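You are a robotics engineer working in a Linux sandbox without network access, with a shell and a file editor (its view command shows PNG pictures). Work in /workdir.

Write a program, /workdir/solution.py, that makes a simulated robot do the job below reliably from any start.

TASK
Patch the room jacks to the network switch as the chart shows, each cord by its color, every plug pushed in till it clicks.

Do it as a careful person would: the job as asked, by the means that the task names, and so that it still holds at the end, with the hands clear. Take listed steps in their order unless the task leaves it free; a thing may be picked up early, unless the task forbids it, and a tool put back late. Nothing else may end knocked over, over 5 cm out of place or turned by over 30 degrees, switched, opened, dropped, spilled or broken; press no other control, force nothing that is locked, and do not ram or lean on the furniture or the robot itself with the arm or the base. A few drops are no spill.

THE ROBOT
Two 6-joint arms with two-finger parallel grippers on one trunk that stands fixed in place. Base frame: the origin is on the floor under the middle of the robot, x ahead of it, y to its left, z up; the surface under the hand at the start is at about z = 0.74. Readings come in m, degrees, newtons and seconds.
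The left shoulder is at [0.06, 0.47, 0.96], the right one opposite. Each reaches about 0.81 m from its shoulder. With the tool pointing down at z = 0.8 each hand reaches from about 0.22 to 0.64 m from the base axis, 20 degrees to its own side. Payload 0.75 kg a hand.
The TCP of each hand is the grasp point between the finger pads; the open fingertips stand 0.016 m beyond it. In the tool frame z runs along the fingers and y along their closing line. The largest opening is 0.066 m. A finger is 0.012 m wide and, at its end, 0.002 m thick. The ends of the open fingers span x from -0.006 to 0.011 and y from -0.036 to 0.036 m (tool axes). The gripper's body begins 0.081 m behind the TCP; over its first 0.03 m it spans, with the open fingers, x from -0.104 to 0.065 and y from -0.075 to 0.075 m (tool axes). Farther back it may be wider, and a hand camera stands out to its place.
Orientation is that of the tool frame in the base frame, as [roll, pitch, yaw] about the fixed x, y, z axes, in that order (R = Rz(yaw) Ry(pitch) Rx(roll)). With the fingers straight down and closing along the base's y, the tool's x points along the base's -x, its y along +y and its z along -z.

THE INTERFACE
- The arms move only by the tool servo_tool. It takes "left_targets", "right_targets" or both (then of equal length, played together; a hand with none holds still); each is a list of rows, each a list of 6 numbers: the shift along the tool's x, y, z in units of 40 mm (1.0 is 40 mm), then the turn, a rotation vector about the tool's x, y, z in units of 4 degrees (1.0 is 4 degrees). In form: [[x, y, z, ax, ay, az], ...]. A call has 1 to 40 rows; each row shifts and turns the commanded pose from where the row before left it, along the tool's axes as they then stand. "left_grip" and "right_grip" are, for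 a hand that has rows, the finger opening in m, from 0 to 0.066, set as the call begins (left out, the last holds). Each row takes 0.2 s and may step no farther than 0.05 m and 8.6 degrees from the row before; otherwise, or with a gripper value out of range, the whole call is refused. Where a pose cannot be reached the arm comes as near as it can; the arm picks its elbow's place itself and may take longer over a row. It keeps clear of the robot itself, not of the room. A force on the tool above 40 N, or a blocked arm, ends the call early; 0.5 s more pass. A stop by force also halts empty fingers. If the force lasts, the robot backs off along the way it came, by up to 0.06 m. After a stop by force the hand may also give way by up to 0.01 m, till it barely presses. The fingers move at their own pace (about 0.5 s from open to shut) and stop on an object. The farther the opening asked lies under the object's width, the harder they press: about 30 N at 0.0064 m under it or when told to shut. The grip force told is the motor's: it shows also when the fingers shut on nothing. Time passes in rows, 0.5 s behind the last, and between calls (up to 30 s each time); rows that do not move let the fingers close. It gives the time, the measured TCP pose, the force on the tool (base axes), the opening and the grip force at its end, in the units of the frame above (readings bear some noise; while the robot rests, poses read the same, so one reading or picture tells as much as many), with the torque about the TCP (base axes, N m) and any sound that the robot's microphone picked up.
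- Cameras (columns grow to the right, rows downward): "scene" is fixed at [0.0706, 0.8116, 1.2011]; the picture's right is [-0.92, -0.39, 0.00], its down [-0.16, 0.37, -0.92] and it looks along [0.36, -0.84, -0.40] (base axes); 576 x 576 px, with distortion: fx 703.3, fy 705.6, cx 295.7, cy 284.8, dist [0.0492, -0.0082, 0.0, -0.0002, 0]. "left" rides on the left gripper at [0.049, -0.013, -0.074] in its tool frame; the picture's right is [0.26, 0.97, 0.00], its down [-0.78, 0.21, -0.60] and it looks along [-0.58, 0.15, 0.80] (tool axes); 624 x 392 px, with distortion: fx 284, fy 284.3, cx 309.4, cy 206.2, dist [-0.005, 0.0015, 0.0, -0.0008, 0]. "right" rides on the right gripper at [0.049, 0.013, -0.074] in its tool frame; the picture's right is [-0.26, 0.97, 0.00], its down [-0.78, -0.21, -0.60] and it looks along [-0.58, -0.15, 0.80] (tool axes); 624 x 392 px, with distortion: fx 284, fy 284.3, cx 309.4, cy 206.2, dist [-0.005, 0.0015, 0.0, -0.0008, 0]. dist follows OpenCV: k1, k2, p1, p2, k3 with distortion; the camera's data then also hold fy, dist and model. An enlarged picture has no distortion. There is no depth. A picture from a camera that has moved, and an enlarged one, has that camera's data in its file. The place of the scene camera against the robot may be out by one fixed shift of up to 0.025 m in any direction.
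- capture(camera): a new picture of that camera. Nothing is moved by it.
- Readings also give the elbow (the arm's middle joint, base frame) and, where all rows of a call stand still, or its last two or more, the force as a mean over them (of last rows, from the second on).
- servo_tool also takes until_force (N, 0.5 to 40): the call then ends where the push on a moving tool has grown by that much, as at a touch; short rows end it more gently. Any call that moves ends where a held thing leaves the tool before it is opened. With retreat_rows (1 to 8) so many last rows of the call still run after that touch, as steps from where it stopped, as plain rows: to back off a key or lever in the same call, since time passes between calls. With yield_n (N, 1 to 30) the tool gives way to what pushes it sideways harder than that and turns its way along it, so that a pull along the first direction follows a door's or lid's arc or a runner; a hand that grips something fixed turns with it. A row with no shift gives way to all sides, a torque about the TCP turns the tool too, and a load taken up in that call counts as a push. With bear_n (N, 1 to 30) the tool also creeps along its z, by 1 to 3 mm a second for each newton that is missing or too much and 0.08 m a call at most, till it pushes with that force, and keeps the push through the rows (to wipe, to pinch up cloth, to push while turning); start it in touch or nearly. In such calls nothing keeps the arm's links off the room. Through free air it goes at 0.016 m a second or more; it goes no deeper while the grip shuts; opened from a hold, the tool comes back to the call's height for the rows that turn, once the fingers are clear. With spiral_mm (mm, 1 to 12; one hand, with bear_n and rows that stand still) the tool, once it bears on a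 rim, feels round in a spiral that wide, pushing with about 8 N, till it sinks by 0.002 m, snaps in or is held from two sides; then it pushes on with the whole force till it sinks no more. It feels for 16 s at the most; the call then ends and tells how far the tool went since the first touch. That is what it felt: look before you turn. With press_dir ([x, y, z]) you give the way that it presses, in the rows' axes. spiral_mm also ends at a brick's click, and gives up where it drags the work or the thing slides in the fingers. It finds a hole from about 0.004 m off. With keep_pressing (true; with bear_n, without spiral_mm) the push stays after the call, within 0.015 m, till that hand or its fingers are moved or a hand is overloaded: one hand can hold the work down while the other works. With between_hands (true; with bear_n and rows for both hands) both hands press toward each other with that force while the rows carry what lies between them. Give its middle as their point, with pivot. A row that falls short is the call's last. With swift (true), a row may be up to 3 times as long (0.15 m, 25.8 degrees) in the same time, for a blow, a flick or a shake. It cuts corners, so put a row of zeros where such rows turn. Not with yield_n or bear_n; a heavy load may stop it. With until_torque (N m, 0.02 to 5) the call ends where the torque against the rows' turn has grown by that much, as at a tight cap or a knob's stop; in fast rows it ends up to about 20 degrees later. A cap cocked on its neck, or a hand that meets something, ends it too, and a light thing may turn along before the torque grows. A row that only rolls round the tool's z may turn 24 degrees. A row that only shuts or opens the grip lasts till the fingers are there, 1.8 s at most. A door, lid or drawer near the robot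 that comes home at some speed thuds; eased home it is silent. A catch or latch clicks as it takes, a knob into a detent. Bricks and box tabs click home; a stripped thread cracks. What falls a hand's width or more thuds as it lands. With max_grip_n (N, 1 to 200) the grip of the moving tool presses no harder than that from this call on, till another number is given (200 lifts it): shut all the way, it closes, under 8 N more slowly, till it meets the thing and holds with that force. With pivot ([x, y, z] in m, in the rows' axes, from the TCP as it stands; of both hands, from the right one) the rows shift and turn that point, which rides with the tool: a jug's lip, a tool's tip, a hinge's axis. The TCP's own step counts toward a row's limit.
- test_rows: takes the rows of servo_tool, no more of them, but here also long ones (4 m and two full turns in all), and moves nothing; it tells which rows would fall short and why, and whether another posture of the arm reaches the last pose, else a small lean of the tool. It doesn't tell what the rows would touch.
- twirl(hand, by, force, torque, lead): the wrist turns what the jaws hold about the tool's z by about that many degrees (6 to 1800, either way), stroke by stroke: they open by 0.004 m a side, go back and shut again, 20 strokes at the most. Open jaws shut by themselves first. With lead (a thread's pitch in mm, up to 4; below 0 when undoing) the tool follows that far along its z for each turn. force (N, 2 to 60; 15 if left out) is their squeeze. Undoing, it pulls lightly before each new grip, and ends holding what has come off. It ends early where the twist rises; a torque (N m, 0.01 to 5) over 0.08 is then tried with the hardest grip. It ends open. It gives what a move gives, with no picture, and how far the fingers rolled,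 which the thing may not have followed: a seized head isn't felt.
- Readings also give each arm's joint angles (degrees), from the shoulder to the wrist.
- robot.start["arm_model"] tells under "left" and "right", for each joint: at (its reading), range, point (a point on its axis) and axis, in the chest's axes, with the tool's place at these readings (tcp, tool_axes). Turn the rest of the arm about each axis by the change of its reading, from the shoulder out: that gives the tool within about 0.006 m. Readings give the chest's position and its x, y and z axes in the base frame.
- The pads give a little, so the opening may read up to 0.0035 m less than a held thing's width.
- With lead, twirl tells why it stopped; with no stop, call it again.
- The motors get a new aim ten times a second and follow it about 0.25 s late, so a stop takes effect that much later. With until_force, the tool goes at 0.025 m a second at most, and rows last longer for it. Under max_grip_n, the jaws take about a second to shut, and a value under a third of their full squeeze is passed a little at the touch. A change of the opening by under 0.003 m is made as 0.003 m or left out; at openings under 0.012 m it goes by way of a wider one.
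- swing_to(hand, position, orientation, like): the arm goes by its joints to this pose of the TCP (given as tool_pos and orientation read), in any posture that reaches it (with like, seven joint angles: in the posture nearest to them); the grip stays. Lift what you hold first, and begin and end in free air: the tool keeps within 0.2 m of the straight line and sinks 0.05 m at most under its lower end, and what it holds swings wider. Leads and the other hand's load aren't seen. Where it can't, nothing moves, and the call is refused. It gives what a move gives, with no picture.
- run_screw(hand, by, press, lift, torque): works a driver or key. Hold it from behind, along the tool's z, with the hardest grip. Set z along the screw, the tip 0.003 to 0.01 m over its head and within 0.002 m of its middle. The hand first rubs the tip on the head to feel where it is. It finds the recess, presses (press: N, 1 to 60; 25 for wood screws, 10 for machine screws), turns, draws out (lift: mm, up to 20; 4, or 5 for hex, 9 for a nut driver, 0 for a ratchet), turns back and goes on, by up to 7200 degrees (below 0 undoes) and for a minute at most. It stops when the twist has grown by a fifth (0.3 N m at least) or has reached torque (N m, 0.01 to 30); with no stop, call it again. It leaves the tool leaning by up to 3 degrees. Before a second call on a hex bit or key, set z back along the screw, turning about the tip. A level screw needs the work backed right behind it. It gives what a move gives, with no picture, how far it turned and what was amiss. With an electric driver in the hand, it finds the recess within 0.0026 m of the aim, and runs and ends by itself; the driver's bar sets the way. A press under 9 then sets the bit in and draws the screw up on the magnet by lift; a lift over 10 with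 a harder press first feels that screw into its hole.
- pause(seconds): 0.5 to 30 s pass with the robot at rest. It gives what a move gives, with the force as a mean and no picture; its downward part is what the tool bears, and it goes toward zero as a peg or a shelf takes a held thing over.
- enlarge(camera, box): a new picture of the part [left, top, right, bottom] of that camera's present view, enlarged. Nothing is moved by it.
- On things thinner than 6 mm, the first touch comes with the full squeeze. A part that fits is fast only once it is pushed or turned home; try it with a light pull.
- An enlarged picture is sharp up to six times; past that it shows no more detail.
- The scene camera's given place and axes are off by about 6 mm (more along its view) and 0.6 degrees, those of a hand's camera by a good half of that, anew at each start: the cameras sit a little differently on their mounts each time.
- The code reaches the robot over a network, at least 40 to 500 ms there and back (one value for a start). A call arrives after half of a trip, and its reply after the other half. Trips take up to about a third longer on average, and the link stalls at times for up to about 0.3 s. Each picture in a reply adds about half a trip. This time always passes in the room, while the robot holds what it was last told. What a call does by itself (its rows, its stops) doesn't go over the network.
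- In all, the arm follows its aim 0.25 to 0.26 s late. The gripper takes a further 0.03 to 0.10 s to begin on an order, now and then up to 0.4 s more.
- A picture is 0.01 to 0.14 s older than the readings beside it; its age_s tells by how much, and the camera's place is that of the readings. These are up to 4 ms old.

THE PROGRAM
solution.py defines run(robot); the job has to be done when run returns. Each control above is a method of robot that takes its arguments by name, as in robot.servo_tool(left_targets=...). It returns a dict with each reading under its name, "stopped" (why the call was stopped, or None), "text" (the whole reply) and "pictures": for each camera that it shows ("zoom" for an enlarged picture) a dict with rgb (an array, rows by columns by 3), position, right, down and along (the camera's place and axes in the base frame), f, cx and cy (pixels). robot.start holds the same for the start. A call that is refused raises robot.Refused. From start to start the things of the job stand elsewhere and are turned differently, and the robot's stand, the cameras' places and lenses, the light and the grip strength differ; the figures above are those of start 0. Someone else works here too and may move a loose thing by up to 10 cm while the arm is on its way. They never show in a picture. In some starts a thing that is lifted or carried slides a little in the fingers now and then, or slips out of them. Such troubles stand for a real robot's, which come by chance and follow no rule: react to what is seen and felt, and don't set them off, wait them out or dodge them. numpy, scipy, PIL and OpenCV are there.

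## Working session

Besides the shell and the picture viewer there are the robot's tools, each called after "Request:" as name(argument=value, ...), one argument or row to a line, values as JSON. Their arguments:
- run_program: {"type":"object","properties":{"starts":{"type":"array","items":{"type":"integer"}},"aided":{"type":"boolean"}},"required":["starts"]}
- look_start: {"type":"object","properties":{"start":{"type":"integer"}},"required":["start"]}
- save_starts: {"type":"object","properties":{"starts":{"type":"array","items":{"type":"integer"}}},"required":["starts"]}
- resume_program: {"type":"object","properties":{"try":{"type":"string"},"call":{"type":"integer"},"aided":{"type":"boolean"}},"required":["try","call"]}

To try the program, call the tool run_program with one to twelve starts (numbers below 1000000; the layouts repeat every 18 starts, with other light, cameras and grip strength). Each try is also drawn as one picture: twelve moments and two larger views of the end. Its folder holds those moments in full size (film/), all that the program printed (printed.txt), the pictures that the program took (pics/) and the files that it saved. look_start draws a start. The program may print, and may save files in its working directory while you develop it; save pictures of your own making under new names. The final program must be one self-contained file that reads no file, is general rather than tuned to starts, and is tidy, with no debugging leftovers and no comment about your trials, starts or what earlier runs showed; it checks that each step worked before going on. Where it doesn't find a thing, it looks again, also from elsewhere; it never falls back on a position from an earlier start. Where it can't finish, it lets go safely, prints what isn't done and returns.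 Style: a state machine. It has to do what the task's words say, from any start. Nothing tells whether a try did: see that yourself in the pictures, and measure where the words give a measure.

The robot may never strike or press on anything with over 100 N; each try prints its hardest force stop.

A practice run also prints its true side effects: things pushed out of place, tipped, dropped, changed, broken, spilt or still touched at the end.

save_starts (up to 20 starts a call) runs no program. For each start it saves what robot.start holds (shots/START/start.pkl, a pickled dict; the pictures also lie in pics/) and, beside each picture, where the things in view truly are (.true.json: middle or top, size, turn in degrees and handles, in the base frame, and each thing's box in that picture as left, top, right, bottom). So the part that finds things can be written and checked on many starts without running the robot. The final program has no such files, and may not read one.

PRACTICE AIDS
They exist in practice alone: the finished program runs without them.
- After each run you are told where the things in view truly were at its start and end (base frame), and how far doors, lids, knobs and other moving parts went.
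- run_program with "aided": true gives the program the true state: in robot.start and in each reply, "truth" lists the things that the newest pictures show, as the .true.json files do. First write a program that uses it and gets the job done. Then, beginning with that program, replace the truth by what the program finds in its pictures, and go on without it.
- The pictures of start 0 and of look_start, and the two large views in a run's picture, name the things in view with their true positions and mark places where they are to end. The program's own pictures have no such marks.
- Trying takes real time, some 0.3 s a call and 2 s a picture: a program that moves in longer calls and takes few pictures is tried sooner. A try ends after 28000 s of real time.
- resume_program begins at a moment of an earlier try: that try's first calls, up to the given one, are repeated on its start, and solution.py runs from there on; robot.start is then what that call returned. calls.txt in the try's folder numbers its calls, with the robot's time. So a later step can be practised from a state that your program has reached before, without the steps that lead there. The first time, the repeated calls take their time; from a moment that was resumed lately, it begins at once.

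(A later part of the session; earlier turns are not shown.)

View /workdir/tmp/m.png

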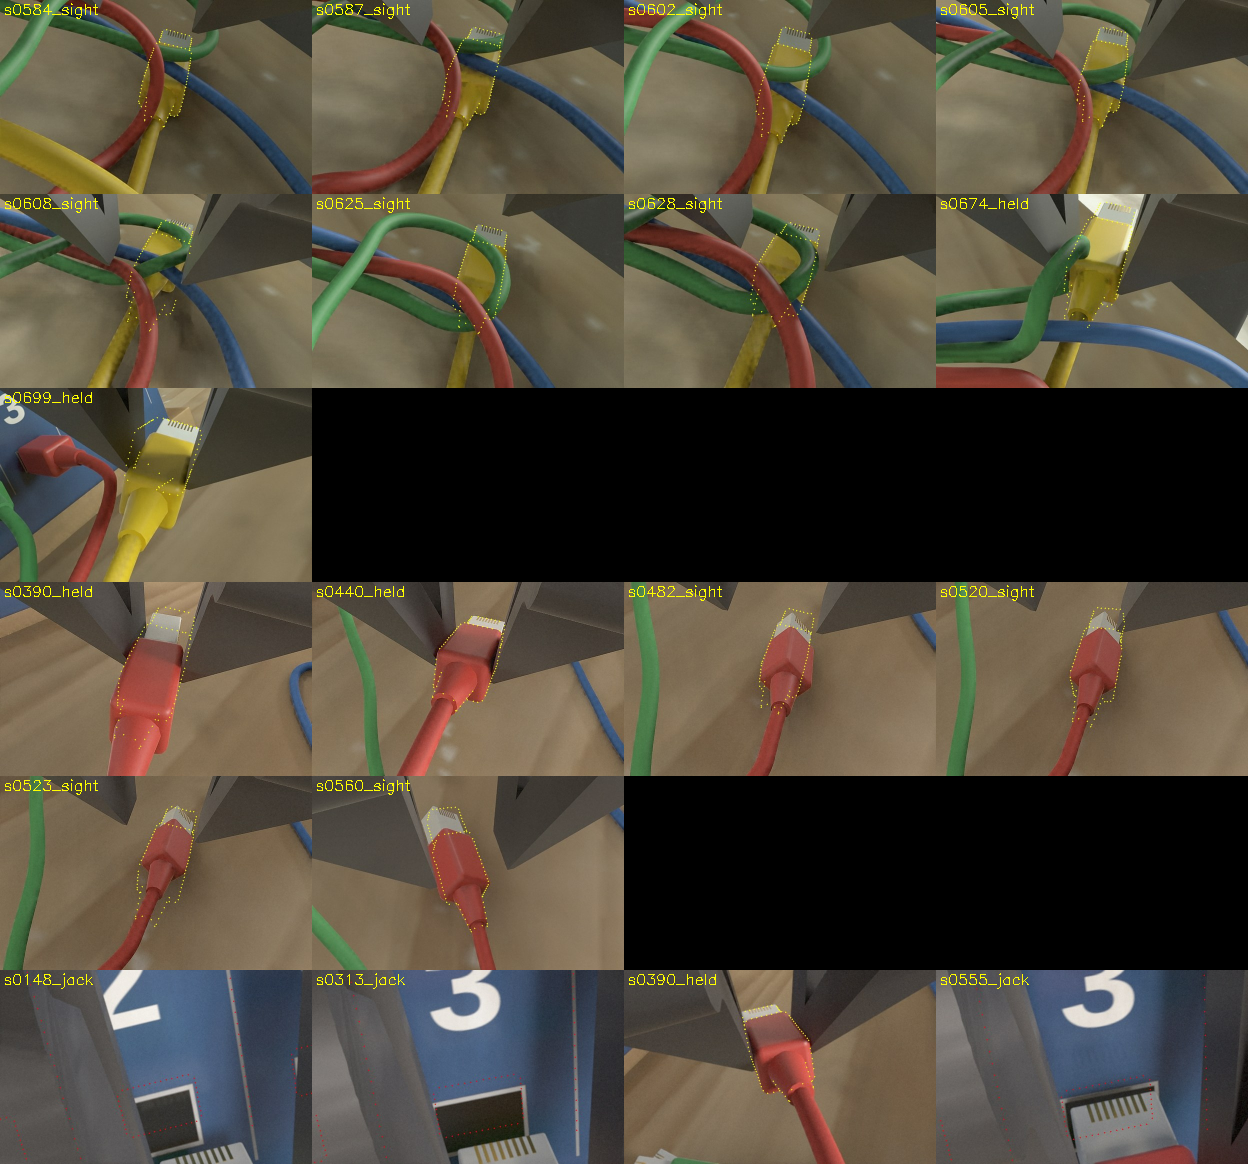

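```bash
cd /workdir; ls; wc -l src/* dev/*; cat build.sh; cat src/10_geometry.py
```

```text
build.sh
dev
old
pics
runs
shots
solution.py
src
start0
tmp
    151 src/10_geometry.py
    499 src/20_view.py
    261 src/30_arm.py
    277 src/40_plan.py
    403 src/50_job.py
      0 dev/__pycache__
     39 dev/base.py
     18 dev/dbg.py
     46 dev/e1.py
     18 dev/e10.py
     24 dev/e11.py
     14 dev/e2.py
    102 dev/e3.py
     91 dev/e4.py
    107 dev/e5.py
    112 dev/e6.py
     23 dev/e7.py
     21 dev/e8.py
     28 dev/e9.py
     47 dev/geo.py
     52 dev/header.py
      1 dev/job.py
     30 dev/kin.py
     70 dev/lib3.py
   1643 dev/main.py
     66 dev/plugfit0.py
     30 dev/reach.py
     17 dev/replay.py
   4190 total
#!/bin/sh
# build.sh [footer]: with a footer a logging build, without one the final program
cd /workdir; cat dev/header.py src/*.py > dev/main.py
if [ -n "$1" ]; then cat dev/main.py $1 > solution.py; else cat src/*.py | grep -v '#D$' > solution.py; fi
import itertools
from collections import Counter, namedtuple

import cv2
import numpy as np
from scipy.ndimage import gaussian_filter1d
from scipy.spatial.transform import Rotation

MM = 0.001
DEG = np.pi / 180
TABLE_Z = 0.74
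COLOURS = ("blue", "red", "green", "yellow")

# Panel frame: origin on the front faces, midway along the row of jacks; x into the jacks, z up.
ROOM_JACKS = 175 * MM - 30 * MM * np.arange(6)
SWITCH_JACKS = -55 * MM - 30 * MM * np.arange(5)
JACK_Y = np.concatenate([ROOM_JACKS, SWITCH_JACKS])
JACK_HALF = np.array([6.5, 4.53]) * MM
JACK_Z = TABLE_Z + 50 * MM
ALL_JACKS = range(len(JACK_Y))
BOX_BOTTOM, BOX_TOP, BOX_DEPTH, BOX_MARGIN = -30.3 * MM, 39.5 * MM, 75 * MM, 23 * MM
PLATE = np.array([[-10 * MM, -210 * MM, TABLE_Z - JACK_Z], [85 * MM, 210 * MM, BOX_BOTTOM]])
SEATED_DEPTH = 11.8 * MM

# Plug frame: origin where the nose meets the boot; x toward the tip, z toward the contacts.
NOSE = np.array([[0, -6.02, -4.23], [13.17, 6.02, 4.23]]) * MM
BOOT = np.array([[-23.8, -7.0, -6.38], [0, 7.0, 6.38]]) * MM
CONE = np.array([[-36.4, -4.2, -4.2], [-23.8, 4.2, 4.2]]) * MM
CONE_RADII, CORD_RADIUS = np.array([2.87, 4.76]) * MM, 2.3 * MM
NOSE_ROUNDING, BOOT_ROUNDING = 0.54 * MM, 1.96 * MM
CONTACT_X, CONTACT_Y = np.array([8.92, 12.76]) * MM, np.linspace(-3.54, 3.54, 8) * MM

PLUG_BODY = np.array([[CONE[0, 0], *BOOT[0, 1:]], [NOSE[1, 0], *BOOT[1, 1:]]])
LYING_Z = TABLE_Z + BOOT[1, 2]
CORD_SPAN = 0.31

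# A finger in tool axes, y counted outward from its pad.
TIP_FRONT = np.array([0, -0.1, 16]) * MM
TIP_BACK = np.array([9.6, -0.1, 16]) * MM
BETWEEN_TIPS = (TIP_FRONT + TIP_BACK) / 2 * [1, 0, 1]
FINGER_RIDGE = np.array([-16, 4.4, -30]) * MM
FINGER_PARTS = (
    np.array([[0, -0.1, 16], [9.8, -0.1, 16], [10.2, 2.5, 16], [0, 2.5, 16], [-16, 4.4, -30],
              [20, 2.2, -30], [21, 24, -28], [-16, 24, -28]]) * MM,
    np.array([[-16, 4.4, -30], [20, 2.2, -30], [21, 33, -24], [-16, 33, -24], [-20, 6, -62],
              [20, 4, -62], [20, 52, -62], [-20, 52, -62], [20, 46, -34], [-20, 46, -34]]) * MM,
)


# ---------------------------------------------------------------- frames

def frame(position=(0, 0, 0), roll=0.0, pitch=0.0, yaw=0.0):
    """A 4 x 4 pose from a position and fixed-axis angles in degrees."""
    pose = np.eye(4)
    pose[:3, :3] = Rotation.from_euler("xyz", [roll, pitch, yaw], degrees=True).as_matrix()
    pose[:3, 3] = position
    return pose


def from_vector(vector):
    pose = np.eye(4)
    pose[:3, :3] = Rotation.from_rotvec(vector[3:]).as_matrix()
    pose[:3, 3] = vector[:3]
    return pose


def to_vector(pose):
    return np.concatenate([pose[:3, 3], Rotation.from_matrix(pose[:3, :3]).as_rotvec()])


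def inverse(pose):
    result = np.eye(4)
    result[:3, :3] = pose[:3, :3].T
    result[:3, 3] = -pose[:3, :3].T @ pose[:3, 3]
    return result


def apply(pose, points):
    return np.asarray(points) @ pose[:3, :3].T + pose[:3, 3]


def shifted(pose, shift):
    result = pose.copy()
    result[:3, 3] += shift
    return result


def unit(vectors):
    return vectors / (np.linalg.norm(vectors, axis=-1, keepdims=True) + 1e-12)


def heading(pose):
    return np.arctan2(pose[1, 0], pose[0, 0]) / DEG


def wrap(degrees):
    return (degrees + 180) % 360 - 180


def ramp(values, low, high):
    return np.clip((values - low) / (high - low), 0, 1)


def grid(*axes):
    return np.stack(np.meshgrid(*axes, indexing="ij"), -1).reshape(-1, len(axes))


def corners(box):
    return grid(*np.asarray(box).T)


def slopes(function, place):
    """The function's derivatives by each coordinate of the place, one a row."""
    here = function(place)
    return np.array([(function(place + 1e-5 * axis) - here) / 1e-5 for axis in np.eye(len(place))])


def spread(shift_mm, turn_degrees):
    """Standard deviations of a pose: three shifts, then three turns."""
    return np.concatenate([np.ones(3) * shift_mm * MM, np.ones(3) * turn_degrees * DEG])


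def behind_box(eye, points, box):
    """Which points the box hides from the eye."""
    sight = points - eye + 1e-12
    near, far = (box[0] - eye) / sight, (box[1] - eye) / sight
    enter, leave = np.minimum(near, far).max(-1), np.maximum(near, far).min(-1)
    return (enter < leave) & (enter < 0.997) & (leave > 0)


def distance_to_box(points, box):
    """Each point's distance from the box; below 0 inside of it."""
    beyond = abs(points - box.mean(0)) - (box[1] - box[0]) / 2
    return np.linalg.norm(np.maximum(beyond, 0), axis=-1) + np.minimum(beyond.max(-1), 0)


def distance(first, second):
    return np.linalg.norm(first[:3, 3] - second[:3, 3])


def camera_pose(picture):
    u, _, v = np.linalg.svd(np.column_stack([picture["right"], picture["down"], picture["along"]]))
    pose = np.eye(4)
    pose[:3, :3], pose[:3, 3] = u @ v, picture["position"]
    return pose


def finger_points(points, side, opening):
    return (points + [0, opening / 2, 0]) * [1, side, 1]

wc: dev/__pycache__: Is a directory
```

```bash
cd /workdir; cat src/20_view.py
```

```text
# ---------------------------------------------------------------- pictures

class View:
    """A hand camera's picture. It projects points that are given in that hand's tool frame."""

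    def __init__(self, picture, mount, opening, cast=(0.0, 0.0)):
        self.matrix = np.array([[picture["f"], 0, picture["cx"]],
                                [0, picture.get("fy", picture["f"]), picture["cy"]], [0, 0, 1]])
        self.rgb = np.ascontiguousarray(picture["rgb"])
        if np.any(picture.get("dist", 0)):
            self.rgb = cv2.undistort(self.rgb, self.matrix, np.array(picture["dist"], float))
        self.size = np.array(self.rgb.shape[1::-1])
        self.focal, self.mount, self.opening = picture["f"], mount, opening
        smooth = cv2.GaussianBlur(self.rgb.astype(np.float32), (0, 0), 0.7) + 3
        self.tone = np.sqrt(smooth)
        self.bright = self.tone.max(2)
        self.warm = np.log(smooth[..., 0] / smooth[..., 1]) - np.float32(cast[0])
        self.sallow = np.log(smooth[..., 1] / smooth[..., 2]) - np.float32(cast[1])
        self.maps = {}
        self.clear = np.pad(np.ones(self.size[::-1] - 4, np.float32), 2)
        self.hide(finger_points(part, side, opening) for side in (1, -1) for part in FINGER_PARTS)

    def hide(self, parts):
        """Marks what lies behind these convex parts (their corners in the tool frame) as out of sight."""
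        mask = np.zeros(self.rgb.shape[:2], np.uint8)
        for part in parts:
            cv2.fillConvexPoly(mask, cv2.convexHull(self.project(part).round().astype(np.int32)), 1)
        margin = 2 * int(1 + 0.003 * self.focal) + 1
        self.clear = self.clear * (1 - cv2.dilate(mask, np.ones((margin, margin), np.uint8)))

    def finger_cast(self):
        """The camera's colour cast, as the black fingers show it."""
        inner = (cv2.erode(1 - self.clear, np.ones((25, 25), np.uint8)) > 0) & (self.bright < 9)
        red, green, blue = self.rgb[inner].mean(0) + 3
        return np.log(red / green), np.log(green / blue)

    def project(self, points):
        local = apply(inverse(self.mount), points)
        pixels = local[..., :2] / np.maximum(local[..., 2:], 4 * MM)
        return np.clip(pixels * np.diag(self.matrix)[:2] + self.matrix[:2, 2], -30000, 30000)

    def rays(self, pixels):
        flat = (np.asarray(pixels, float) - self.matrix[:2, 2]) / np.diag(self.matrix)[:2]
        return np.concatenate([flat, np.ones_like(flat[..., :1])], -1) @ self.mount[:3, :3].T

    def eye(self, pose):
        """The camera's place in the frame of a thing whose pose in the tool frame is given."""
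        return apply(inverse(pose), self.mount[:3, 3])

    def likeness(self, name):
        """How much each pixel has a cord's colour, a nose's grey or a finger's black (0 to 1)."""
        if name not in self.maps:
            warm, sallow = self.warm, self.sallow
            hue = np.hypot(warm + 0.03, sallow + 0.02)
            self.maps[name] = {
                "red": lambda: ramp(warm, 0.3, 0.55) * ramp(sallow, 0.55, 0.4),
                "green": lambda: ramp(warm, -0.05, -0.25) * ramp(sallow, 0.05, 0.2),
                "blue": lambda: ramp(warm + sallow, -0.2, -0.5) * ramp(sallow, -0.05, -0.2),
                "yellow": lambda: ramp(sallow, 0.45, 0.7) * ramp(abs(warm - 0.15), 0.3, 0.2),
                "grey": lambda: ramp(hue, 0.26, 0.13) * ramp(self.bright, 6.0, 7.5),
                "black": lambda: ramp(hue, 0.3, 0.17) * ramp(self.bright, 9.0, 7.5),
            }[name]().astype(np.float32)
        return self.maps[name]


def sample(image, pixels):
    """The image's values at any array of pixel places; 0 outside of it."""
    flat = pixels.reshape(-1, 2).astype(np.float32)
    padded = np.zeros((-(-max(len(flat), 1) // 1024) * 1024, 2), np.float32)
    padded[:len(flat)] = flat
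    values = cv2.remap(image, padded.reshape(-1, 1024, 2), None, cv2.INTER_LINEAR)
    return values.reshape(-1, *image.shape[2:])[:len(flat)].reshape(*pixels.shape[:-1], *image.shape[2:])


class Edges:
    """Points on a model's edges and the way to recognise them in an image.

    kind: "step" (the image rises outward), "line" (a ridge) or "any" (a change of colour).
    """

    def __init__(self, points, tangents, outward, image, kind, least, masked=True):
        self.points, self.tangents, self.outward = points, tangents, outward
        self.image, self.kind, self.least, self.masked = image, kind, least, masked

    def normals(self, view, pose):
        pixels = view.project(apply(pose, self.points))
        along = view.project(apply(pose, self.points + 0.1 * MM * self.tangents)) - pixels
        away = view.project(apply(pose, self.points + 0.1 * MM * self.outward)) - pixels
        normals = unit(along[:, ::-1] * [1, -1])
        return pixels, normals * np.where((normals * away).sum(1) < 0, -1, 1)[:, None]

    def search(self, view, pose, reach):
        """Looks across each edge for its place in the image: points, pixels and normals found."""
        pixels, normals = self.normals(view, pose)
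        radius = max(2.0, reach * view.focal / np.linalg.norm(self.points - view.eye(pose), axis=1).mean())
        steps = np.arange(-radius - 2, radius + 2.01, 0.5)
        places = pixels[:, None] + steps[:, None] * normals[:, None]
        sideways = normals[:, None, ::-1] * [1, -1]
        profile = sum(sample(self.image, places + k * sideways) for k in (-1.5, 0, 1.5)) / 3
        if self.kind == "line":
            response = -8 * gaussian_filter1d(profile, 2.0, axis=1, order=2)
        else:
            response = 2 * gaussian_filter1d(profile, 1.4, axis=1, order=1)
        if self.kind == "any":
            response = np.linalg.norm(response, axis=2)
        usable = sample(view.clear if self.masked else np.ones_like(view.clear), places) > 0.99
        peak = np.zeros_like(usable)
        peak[:, 1:-1] = (response[:, 1:-1] >= response[:, :-2]) & (response[:, 1:-1] > response[:, 2:])
        rating = response * peak * usable * (abs(steps) <= radius) * (1 - 0.5 * (steps / (radius + 2)) ** 2)
        best = rating.argmax(1).clip(1, len(steps) - 2)
        before, at, after = (response[np.arange(len(best)), best + k] for k in (-1, 0, 1))
        offset = steps[best] + 0.25 * (before - after) / np.minimum(before - 2 * at + after, -1e-9)
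        expected = usable[:, len(steps) // 2]
        found = expected & (rating.max(1) > self.least)
        return self.points[found], (pixels + offset[:, None] * normals)[found], normals[found], expected.sum()


def straight_edges(segments, spacing):
    """Points, tangents and outward directions along (start, end, outward) segments."""
    points, tangents, outward = [], [], []
    for start, end, out in segments:
        start, end = np.asarray(start), np.asarray(end)
        count = max(3, int(np.linalg.norm(end - start) / spacing))
        points.append(start + (np.arange(count)[:, None] + 1) / (count + 1) * (end - start))
        tangents.append(np.tile(unit(end - start), (count, 1)))
        outward.append(np.tile(out, (count, 1)))
    return np.vstack(points), np.vstack(tangents), np.vstack(outward)


def fit_pose(views, outline, pose, deviations, reaches_mm, prior=None):
    """Fits a thing's pose in the tool frame to its edges.

    outline(view, pose) lists the Edges to look for. Returns the pose, the share of the expected
    edge points that were found where the pose puts them, and their number.
    """
    prior = pose if prior is None else prior
    good = expected = 0
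    for reach in reaches_mm:
        matches = [(view, *edges.search(view, pose, reach * MM))
                   for view in views for edges in outline(view, pose) if len(edges.points)]
        expected = sum(match[4] for match in matches)
        for _ in range(4):
            normal = np.diag(deviations ** -2.0)
            gradient = normal @ to_vector(inverse(prior) @ pose)
            good = 0
            for view, points, pixels, normals, _count in matches:
                to_camera = inverse(view.mount) @ pose
                local = apply(to_camera, points)
                depth = np.maximum(local[:, 2:], 4 * MM)
                error = ((view.project(apply(pose, points)) - pixels) * normals).sum(1)
                lever = np.hstack([normals, -(normals * local[:, :2]).sum(1, keepdims=True) / depth])
                lever = lever * view.focal / depth @ to_camera[:3, :3]
                jacobian = np.hstack([lever, np.cross(points, lever)])
                scale = np.maximum(0.5, 0.25 * reach * MM * view.focal / depth[:, 0])
                weight = 0.5 / (scale ** 2 + error ** 2) * (abs(error) < 6 * scale)
                normal += jacobian.T @ (jacobian * weight[:, None])
                gradient += jacobian.T @ (weight * error)
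                good += (abs(error) < np.maximum(1.0, 0.15 * MM * view.focal / depth[:, 0])).sum()
            pose = pose @ from_vector(-np.linalg.solve(normal, gradient))
    return pose, good / max(expected, 1), good


def best_shift(view, edges, pose, shifts):
    """Of the shifts (in the thing's frame), the one that lays its step edges best on the image's."""
    pixels, normals = edges.normals(view, pose)
    scale = view.focal / np.linalg.norm(edges.points - view.eye(pose), axis=1).mean()
    blur = max(0.8, 0.3 * MM * scale)
    smooth = cv2.GaussianBlur(edges.image, (0, 0), blur)
    slope = np.dstack(np.gradient(smooth)[::-1]) * (blur + 0.7)
    if edges.masked:
        slope = slope * view.clear[..., None]
    near = (abs(pixels - view.size / 2) < view.size / 2 + abs(shifts).max() * scale).all(1)
    places = view.project(apply(pose, edges.points[near] + shifts[:, None]))
    rating = np.clip((sample(slope.astype(np.float32), places) * normals[near]).sum(2) / edges.least, -1, 2).sum(1)
    return pose @ frame(shifts[rating.argmax()])


# ---------------------------------------------------------------- fingers

def finger_edges(view, image, least):
    segments = []
    for side in (1, -1):
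        front, back, ridge = finger_points(np.array([TIP_FRONT, TIP_BACK, FINGER_RIDGE]), side, view.opening)
        segments += [(front, back, (0, -side, 0.3)), (front, (front + ridge) / 2, (0, -side, 0))]
    return Edges(*straight_edges(segments, 0.8 * MM), image, "step", least, masked=False)


def fit_fingers(views):
    """Where the pictures show the fingers against where the mount puts them: a pose, and its quality."""
    shifts = grid(*[np.arange(-14, 14.1, 1.0) * MM] * 3)
    rating = np.zeros(len(shifts))
    for view in views:
        inside, outside = [], []
        for side in (1, -1):
            inside.append(finger_points(np.array([[1.5, 0.5, 15], [8.5, 0.7, 15], [5, 0.8, 14], [-1, 2, 9], [-3, 2.5, 3],
                                                  [10, 3, 9], [11, 6, 3]]) * MM, side, view.opening))
            outside.append(finger_points(np.array([[0, -1.5, 16], [5, -1.5, 16], [9.6, -1.5, 16], [-2.5, -1, 9],
                                                   [-4.5, -0.5, 3], [12, 0, 17.5], [14.5, 4, 15], [16, 8, 11]]) * MM,
                                         side, view.opening))
        for points, sign in ((np.vstack(inside), 1), (np.vstack(outside), -1)):
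            rating += sign * sample(view.likeness("black"), view.project(points + shifts[:, None])).mean(1)
    pose = frame(shifts[(rating - np.linalg.norm(shifts, axis=1)).argmax()])
    pose, _, _ = fit_pose(views, lambda view, _: [finger_edges(view, -view.likeness("black"), 0.08)],
                          pose, spread(5, 0.1), (2.0, 1.0))
    pose, share, _ = fit_pose(views, lambda view, _: [finger_edges(view, view.bright, 0.1)],
                              pose, spread(2, 0.35), (0.6, 0.3, 0.2))
    return pose, share


# ---------------------------------------------------------------- panel

def jack_corners(jack):
    half = JACK_HALF * [[1, -1], [-1, -1], [-1, 1], [1, 1]]
    return np.column_stack([np.zeros(4), JACK_Y[jack] + half[:, 0], half[:, 1]])


def box_of(jacks):
    return np.array([[0, jacks[-1] - BOX_MARGIN, BOX_BOTTOM], [BOX_DEPTH, jacks[0] + BOX_MARGIN, BOX_TOP]])


def jack_edges(view, jacks, spacing=1.0 * MM):
    segments = []
    for jack in jacks:
        quad = jack_corners(jack)
        segments += [(quad[k], quad[(k + 1) % 4], out)
                     for k, out in enumerate([(0, 0, -1), (0, -1, 0), (0, 0, 1), (0, 1, 0)])]
    return Edges(*straight_edges(segments, spacing), view.bright, "step", 0.35)


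def panel_outline(view, empty_jacks):
    """The openings of the empty jacks, the lines between the jacks and the boxes' lower edges."""
    found = [jack_edges(view, empty_jacks)]
    for row, sign, lines in ((ROOM_JACKS, -1, ROOM_JACKS[1:] + 15 * MM), (SWITCH_JACKS, 1, SWITCH_JACKS[1:] + 15 * MM)):
        upright = [((0, y, -10 * MM), (0, y, 31 * MM), (0, 1, 0)) for y in lines]
        found.append(Edges(*straight_edges(upright, 2 * MM), sign * view.tone[..., 1], "line", 0.15))
        lower = [((0, row[0] + 18 * MM, BOX_BOTTOM), (0, row[-1] - 18 * MM, BOX_BOTTOM), (0, 0, 1))]
        found.append(Edges(*straight_edges(lower, 4 * MM), view.tone[..., 2], "step", 0.25))
    return found


def middle_in_sight(view, pose):
    """The middle of the jacks that the view shows, in the panel's frame."""
    jacks = JACK_Y[:, None] * [0, 1, 0]
    return np.average(jacks, axis=0, weights=sample(view.clear, view.project(apply(pose, jacks))) + 1e-6)


def dark_spots(view, tool):
    """Where dark spots of a jack's size and shape lie, if they are at the jacks' height (base frame)."""
    eye, places = apply(tool, view.mount[:3, 3]), []
    for level in (4.5, 5.2, 6.0, 7.0, 8.0, 9.5):
        _, _, stats, centres = cv2.connectedComponentsWithStats((view.bright < level).astype(np.uint8), connectivity=4)
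        for (_, _, width, height, area), centre in zip(stats[1:], centres[1:]):
            ray = view.rays(centre) @ tool[:3, :3].T
            if area < 12 or area < 0.5 * width * height or ray[2] > -0.15 or ray[0] < 0.2:
                continue
            place = eye + ray * (JACK_Z - eye[2]) / ray[2]
            opening = view.project(apply(inverse(tool), place + jack_corners(0) - [0, JACK_Y[0], 0]))
            if (0.45 < area / cv2.contourArea(opening.astype(np.float32)) < 1.7
                    and all(np.linalg.norm(place - other) > 5 * MM for other in places)):
                places.append(place)
    return np.array(places)


def even_rows(places):
    """The longest rows of places that are spaced like jacks, each from left to right."""
    rows = []
    for first, second in itertools.permutations(range(len(places)), 2):
        step = places[second] - places[first]
        if 22 * MM < np.linalg.norm(step) < 40 * MM and -step[1] > abs(step[0]):
            row = [first, second]
            while True:
                distances = np.linalg.norm(places - (2 * places[row[-1]] - places[row[-2]]), axis=1)
                if distances.min() > 5 * MM:
                    break
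                row.append(distances.argmin())
            rows.append(row)
    return [places[row] for row in rows if len(row) >= 3 and not any(set(row) < set(other) for other in rows)]


def panel_from_row(view, tool, places, row):
    """The panel's pose in the tool frame, given that the places are those of a row of its jacks."""
    eye = apply(tool, view.mount[:3, 3])
    step = (places[-1] - places[0]) / (len(row) - 1)
    middle = eye + (places.mean(0) - eye) * 30 * MM / np.linalg.norm(step)
    pose = inverse(tool) @ frame(middle, yaw=np.arctan2(step[0], -step[1]) / DEG) @ frame((0, -row.mean(), 0))
    model = np.column_stack([0 * row, row, 0 * row])
    pixels = view.project(apply(inverse(tool), places))
    weights = 1 / spread(30, (4, 4, 20))

    def misfit(change):
        return np.concatenate([(view.project(apply(pose @ from_vector(change), model)) - pixels).ravel(), change * weights])

    for _ in range(5):
        pose = pose @ from_vector(-np.linalg.lstsq(slopes(misfit, np.zeros(6)).T, misfit(np.zeros(6)), rcond=None)[0])
    return pose


def dark_jacks(view, pose):
    """For each jack: 1 if it shows as a dark opening, -1 if it doesn't, 0 if it is out of sight."""
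    offsets = np.array([[0, 0, 0], [0, 3, 0], [0, -3, 0], [0, 10.5, 0], [0, -10.5, 0], [0, 0, -9]]) * MM
    pixels = view.project(apply(pose, JACK_Y[:, None, None] * [0, 1, 0] + offsets))
    bright = sample(view.bright, pixels)
    dark = bright[:, :3].max(1) < 0.8 * np.median(bright[:, 3:], axis=1)
    return np.where(dark, 1, -1) * (sample(view.clear, pixels).min(1) > 0.99)


def search_panel(view, tool):
    """The panel's pose in the tool frame if the view shows enough of its jacks, else None."""
    best = (6, None)
    for places in even_rows(dark_spots(view, tool)):
        below = view.project(apply(inverse(tool), places - [0, 0, 13 * MM]))
        row = SWITCH_JACKS if sample(view.likeness("blue"), below).mean() > 0.5 else ROOM_JACKS
        for first in range(len(row) - len(places) + 1):
            pose = panel_from_row(view, tool, places, row[first:first + len(places)])
            pose, share, _ = fit_pose([view], lambda view, _: panel_outline(view, range(len(JACK_Y))),
                                      pose, spread(15, 4), (3, 2, 1.2, 0.6, 0.3))
            jacks = dark_jacks(view, pose)
            rating = jacks.sum() + share
            note("   panel?", len(places), first, rpy(tool @ pose), round(share, 2), jacks)  #D
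            if share > 0.6 and rating > best[0] and (jacks < 0).sum() <= 1:
                best = (rating, pose)
    return best[1]


# ---------------------------------------------------------------- plugs

def box_outline(eye, box, rounding, spacing):
    """The outline of a rounded box as the eye sees it: points, tangents and outward directions."""
    inner, segments = box + [[rounding], [-rounding]], []
    for along, first_side, second_side in itertools.product(range(3), (0, 1), (0, 1)):
        i, j = (along + 1) % 3, (along + 2) % 3
        start, end = inner[0].copy(), inner[1].copy()
        start[i] = end[i] = inner[first_side, i]
        start[j] = end[j] = inner[second_side, j]
        sight = eye - start
        sign_i, sign_j = 2 * first_side - 1, 2 * second_side - 1
        if (sign_i * sight[i] > 0) == (sign_j * sight[j] > 0):
            continue
        out = np.zeros(3)
        out[i], out[j] = sight[j], -sight[i]
        out = unit(out) * np.sign(out[i] * sign_i + out[j] * sign_j)
        segments.append((start + rounding * out, end + rounding * out, out))
    return straight_edges(segments, spacing)


def corner_outline(eye, box, rounding):
    """The arcs at a rounded box's corners, as box_outline gives its sides."""
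    inner = box + [[rounding], [-rounding]]
    sight = unit(eye - box.mean(0))
    first = unit(np.cross(sight, [0.3, 0.5, 0.8]))
    angles = np.arange(0, 360, 18)[:, None] * DEG
    outward = np.cos(angles) * first + np.sin(angles) * np.cross(sight, first)
    centres = np.where(outward > 0, inner[1], inner[0])
    sights = unit(eye - centres)
    outward = unit(outward - sights * (outward * sights).sum(1, keepdims=True))
    valid = (np.where(outward > 0, inner[1], inner[0]) == centres).all(1)
    return [part[valid] for part in (centres + rounding * outward, np.cross(sights, outward), outward)]


def cone_outline(eye, spacing):
    """The sides of the cone behind the boot, and the rim of its end where that faces the eye."""
    out = unit(np.cross([1, 0, 0], eye))
    sides = straight_edges([([CONE[0, 0], 0, 0] + sign * out * CONE_RADII[0], [CONE[1, 0], 0, 0] + sign * out * CONE_RADII[1],
                             sign * out) for sign in (1, -1)], spacing)
    angles = np.linspace(-80, 80, int(7 * MM / spacing) if eye[0] < CONE[0, 0] else 0)[:, None] * DEG
    radial = np.sin(angles) * out + np.cos(angles) * np.cross(out, [1, 0, 0])
    rim = [CONE[0, 0], 0, 0] + CONE_RADII[0] * radial, np.cross([1, 0, 0], radial), radial
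    return [np.vstack(parts) for parts in zip(sides, rim)]


def contact_outline():
    top, segments = NOSE[1, 2], []
    for y in CONTACT_Y:
        segments += [((CONTACT_X[0], y + side * 0.25 * MM, top), (CONTACT_X[1], y + side * 0.25 * MM, top), (0, side, 0))
                     for side in (1, -1)]
        segments.append(((CONTACT_X[0], y - 0.1 * MM, top), (CONTACT_X[0], y + 0.1 * MM, top), (-1, 0, 0)))
    return straight_edges(segments, 2 * MM)


def unhidden(eye, outline):
    """The part of an outline that the plug itself doesn't hide from the eye."""
    ray = outline[0][:, None] + unit(eye - outline[0])[:, None] * np.arange(0.7, 30, 1.0)[:, None] * MM
    hidden = np.zeros(ray.shape[:2], bool)
    for box, rounding in ((BOOT, BOOT_ROUNDING), (NOSE, NOSE_ROUNDING)):
        beyond = abs(ray - box.mean(0)) - (box[1] - box[0]) / 2 + rounding
        hidden |= np.linalg.norm(np.maximum(beyond, 0), axis=2) < rounding - 0.1 * MM
    radius = np.interp(ray[..., 0], CONE[:, 0], CONE_RADII, left=CORD_RADIUS, right=0)
    hidden |= np.linalg.norm(ray[..., 1:], axis=2) < radius - 0.2 * MM
    return [part[~hidden.any(1)] for part in outline]


def plug_outlines(eye, spacing):
    """The visible outlines of the boot and of the nose."""
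    nose = box_outline(eye, NOSE, NOSE_ROUNDING, spacing)
    return (unhidden(eye, box_outline(eye, BOOT, BOOT_ROUNDING, spacing)),
            unhidden(eye, [part[nose[0][:, 0] > 1 * MM] for part in nose]))


def plug_by_colour(colour):
    def outline(view, pose):
        boot, nose = plug_outlines(view.eye(pose), 1.0 * MM)
        return [Edges(*boot, -view.likeness(colour), "step", 0.05), Edges(*nose, -view.likeness("grey"), "step", 0.05)]
    return outline


def plug_by_contrast(masked, depth=0.0):
    """All edges of a plug whose nose may be this deep in a jack."""
    def outline(view, pose):
        eye = view.eye(pose)
        boot, nose = plug_outlines(eye, 0.8 * MM)
        parts = [boot, unhidden(eye, cone_outline(eye, 1.0 * MM)), unhidden(eye, corner_outline(eye, BOOT, BOOT_ROUNDING))]
        edges = [Edges(*part, view.tone, "any", 0.1, masked) for part in parts + [nose] * (depth < 1.5 * MM)]
        if view.focal * MM > 6 * np.linalg.norm(eye) and eye[2] > BOOT[1, 2] and depth < 1.5 * MM:
            edges.append(Edges(*unhidden(eye, contact_outline()), view.tone[..., 2], "step", 0.1, masked))
        return edges
    return outline


def rate_plug(view, colour, pose, shifts):
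    """How well a plug explains the picture (up to 1) at the pose, moved by each of the shifts (tool axes)."""
    eye = view.eye(pose)
    boot, nose = plug_outlines(eye, 3.5 * MM)
    in_boot = grid([-20, -14, -8, -3], [-4.5, 0, 4.5], [-3, 5]) * MM
    in_nose = grid([2, 5, 8, 11], [-4, 0, 4], [-2, 4]) * MM
    in_cone = grid([-34, -31, -28, -25], [-1, 1], [1]) * MM
    off_boot, off_nose = boot[0] + 2.2 * MM * boot[2], nose[0] + 2.2 * MM * nose[2]
    parts = ((in_boot[~behind_box(eye, in_boot, NOSE)], colour, 0.4),
             (in_nose[~behind_box(eye, in_nose, BOOT)], "grey", 0.45),
             (in_cone, colour, 0.15),
             (off_boot[~behind_box(eye, off_boot, CONE)], colour, -0.45),
             (off_nose, colour, -0.1), (off_nose, "grey", -0.15))
    rating = np.zeros(len(shifts))
    for points, name, weight in parts:
        if len(points):
            pixels = view.project(apply(pose, points) + shifts[:, None])
            clear = sample(view.clear, pixels)
            rating += weight * (sample(view.likeness(name), pixels) * clear).sum(1) / np.maximum(clear.sum(1), 0.7 * len(points))
    return rating


def match_plug(view, tool, colour, place, headings):
    """The best pose (tool frame) of a plug that lies with its boot near the place, and its rating."""
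    to_tool = inverse(tool)
    sight = apply(to_tool, place) - view.mount[:3, 3]
    across = unit(np.cross(sight, to_tool[:3, 2] + [0.01, 0.02, 0]))
    axes = np.array([across, unit(np.cross(sight, across)), unit(sight)])
    steep = max(0.3, -unit(sight) @ to_tool[:3, 2])
    shifts = grid(np.arange(-6, 6.1, 2), np.arange(-6, 6.1, 2), np.array([-10, 0, 10]) / steep) * MM @ axes
    best = (-1.0, None)
    for yaw in headings:
        pose = to_tool @ frame(place, yaw=yaw) @ frame((-BOOT[:, 0].mean(), 0, 0))
        rating = rate_plug(view, colour, pose, shifts)
        if rating.max() > best[0]:
            best = (rating.max(), shifted(pose, shifts[rating.argmax()]))
    return best[1], best[0]


def fit_plug(view, starts, deviations, masked=True, depth=0.0):
    """The best fit of a plug (tool frame) from several start poses, and the share of its outline that fits."""
    best = (starts[0], 0.0)
    for start in starts:
        pose, share, count = fit_pose([view], plug_by_contrast(masked, depth), start, deviations, (1.2, 0.7, 0.4, 0.25, 0.25), starts[0])
        best = max(best, (pose, share * min(1.0, count / 40)), key=lambda fit: fit[1])
        if best[1] > 0.8:
            break
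    return best


def fit_lying_plug(view, colour, pose):
    deviations = spread(5, (4, 3, 12))
    rough, _, _ = fit_pose([view], plug_by_colour(colour), pose, deviations, (3, 2, 1))
    return fit_plug(view, [rough, pose] + [rough @ frame((x * MM, 0, 0)) for x in (-2, 2)], deviations)


def fit_held_plug(view, pose, depth=0.0):
    """The plug may have slid between the pads, or swivelled about them."""
    pivot = frame(apply(inverse(pose), BETWEEN_TIPS) * [1, 0, 1])
    changes = sorted(itertools.product((0, -2, 2), (0, -2, 2), (0, -7, 7, -15, 15)), key=lambda c: abs(c[0]) + abs(c[1]) + abs(c[2]) / 4)
    starts = [pose @ pivot @ frame((x * MM, 0, z * MM), pitch=pitch) @ inverse(pivot) for x, z, pitch in changes]
    return fit_plug(view, starts, spread((3, 0.7, 3), (2, 8, 2)), masked=False, depth=depth)


def boot_places(view, tool, colour, middle, half_size):
    """Places on the table, within the given rectangle, where the colour lies thicker than a cord."""
    xs, ys = (np.arange(m - h, m + h, MM) for m, h in zip(middle, half_size))
    points = grid(xs, ys, [TABLE_Z + BOOT[1, 2]]).reshape(len(xs), len(ys), 3)
    seen = sample(view.likeness(colour) * view.clear, view.project(apply(inverse(tool), points)))
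    thick = cv2.GaussianBlur(seen, (0, 0), 4.5)
    peaks = np.argwhere((thick == cv2.dilate(thick, np.ones((13, 13), np.uint8))) & (thick > 0.5))
    places = []
    for index in sorted(map(tuple, peaks), key=lambda at: -thick[at]):
        if all(np.linalg.norm(points[index] - other) > 7 * MM for other in places):
            places.append(points[index])
    return places


def levelled(pose):
    """A plug's pose with the boot where it is, but neither rolled nor pitched."""
    return frame(apply(pose, BOOT.mean(0)), yaw=heading(pose)) @ frame(-BOOT.mean(0))
```

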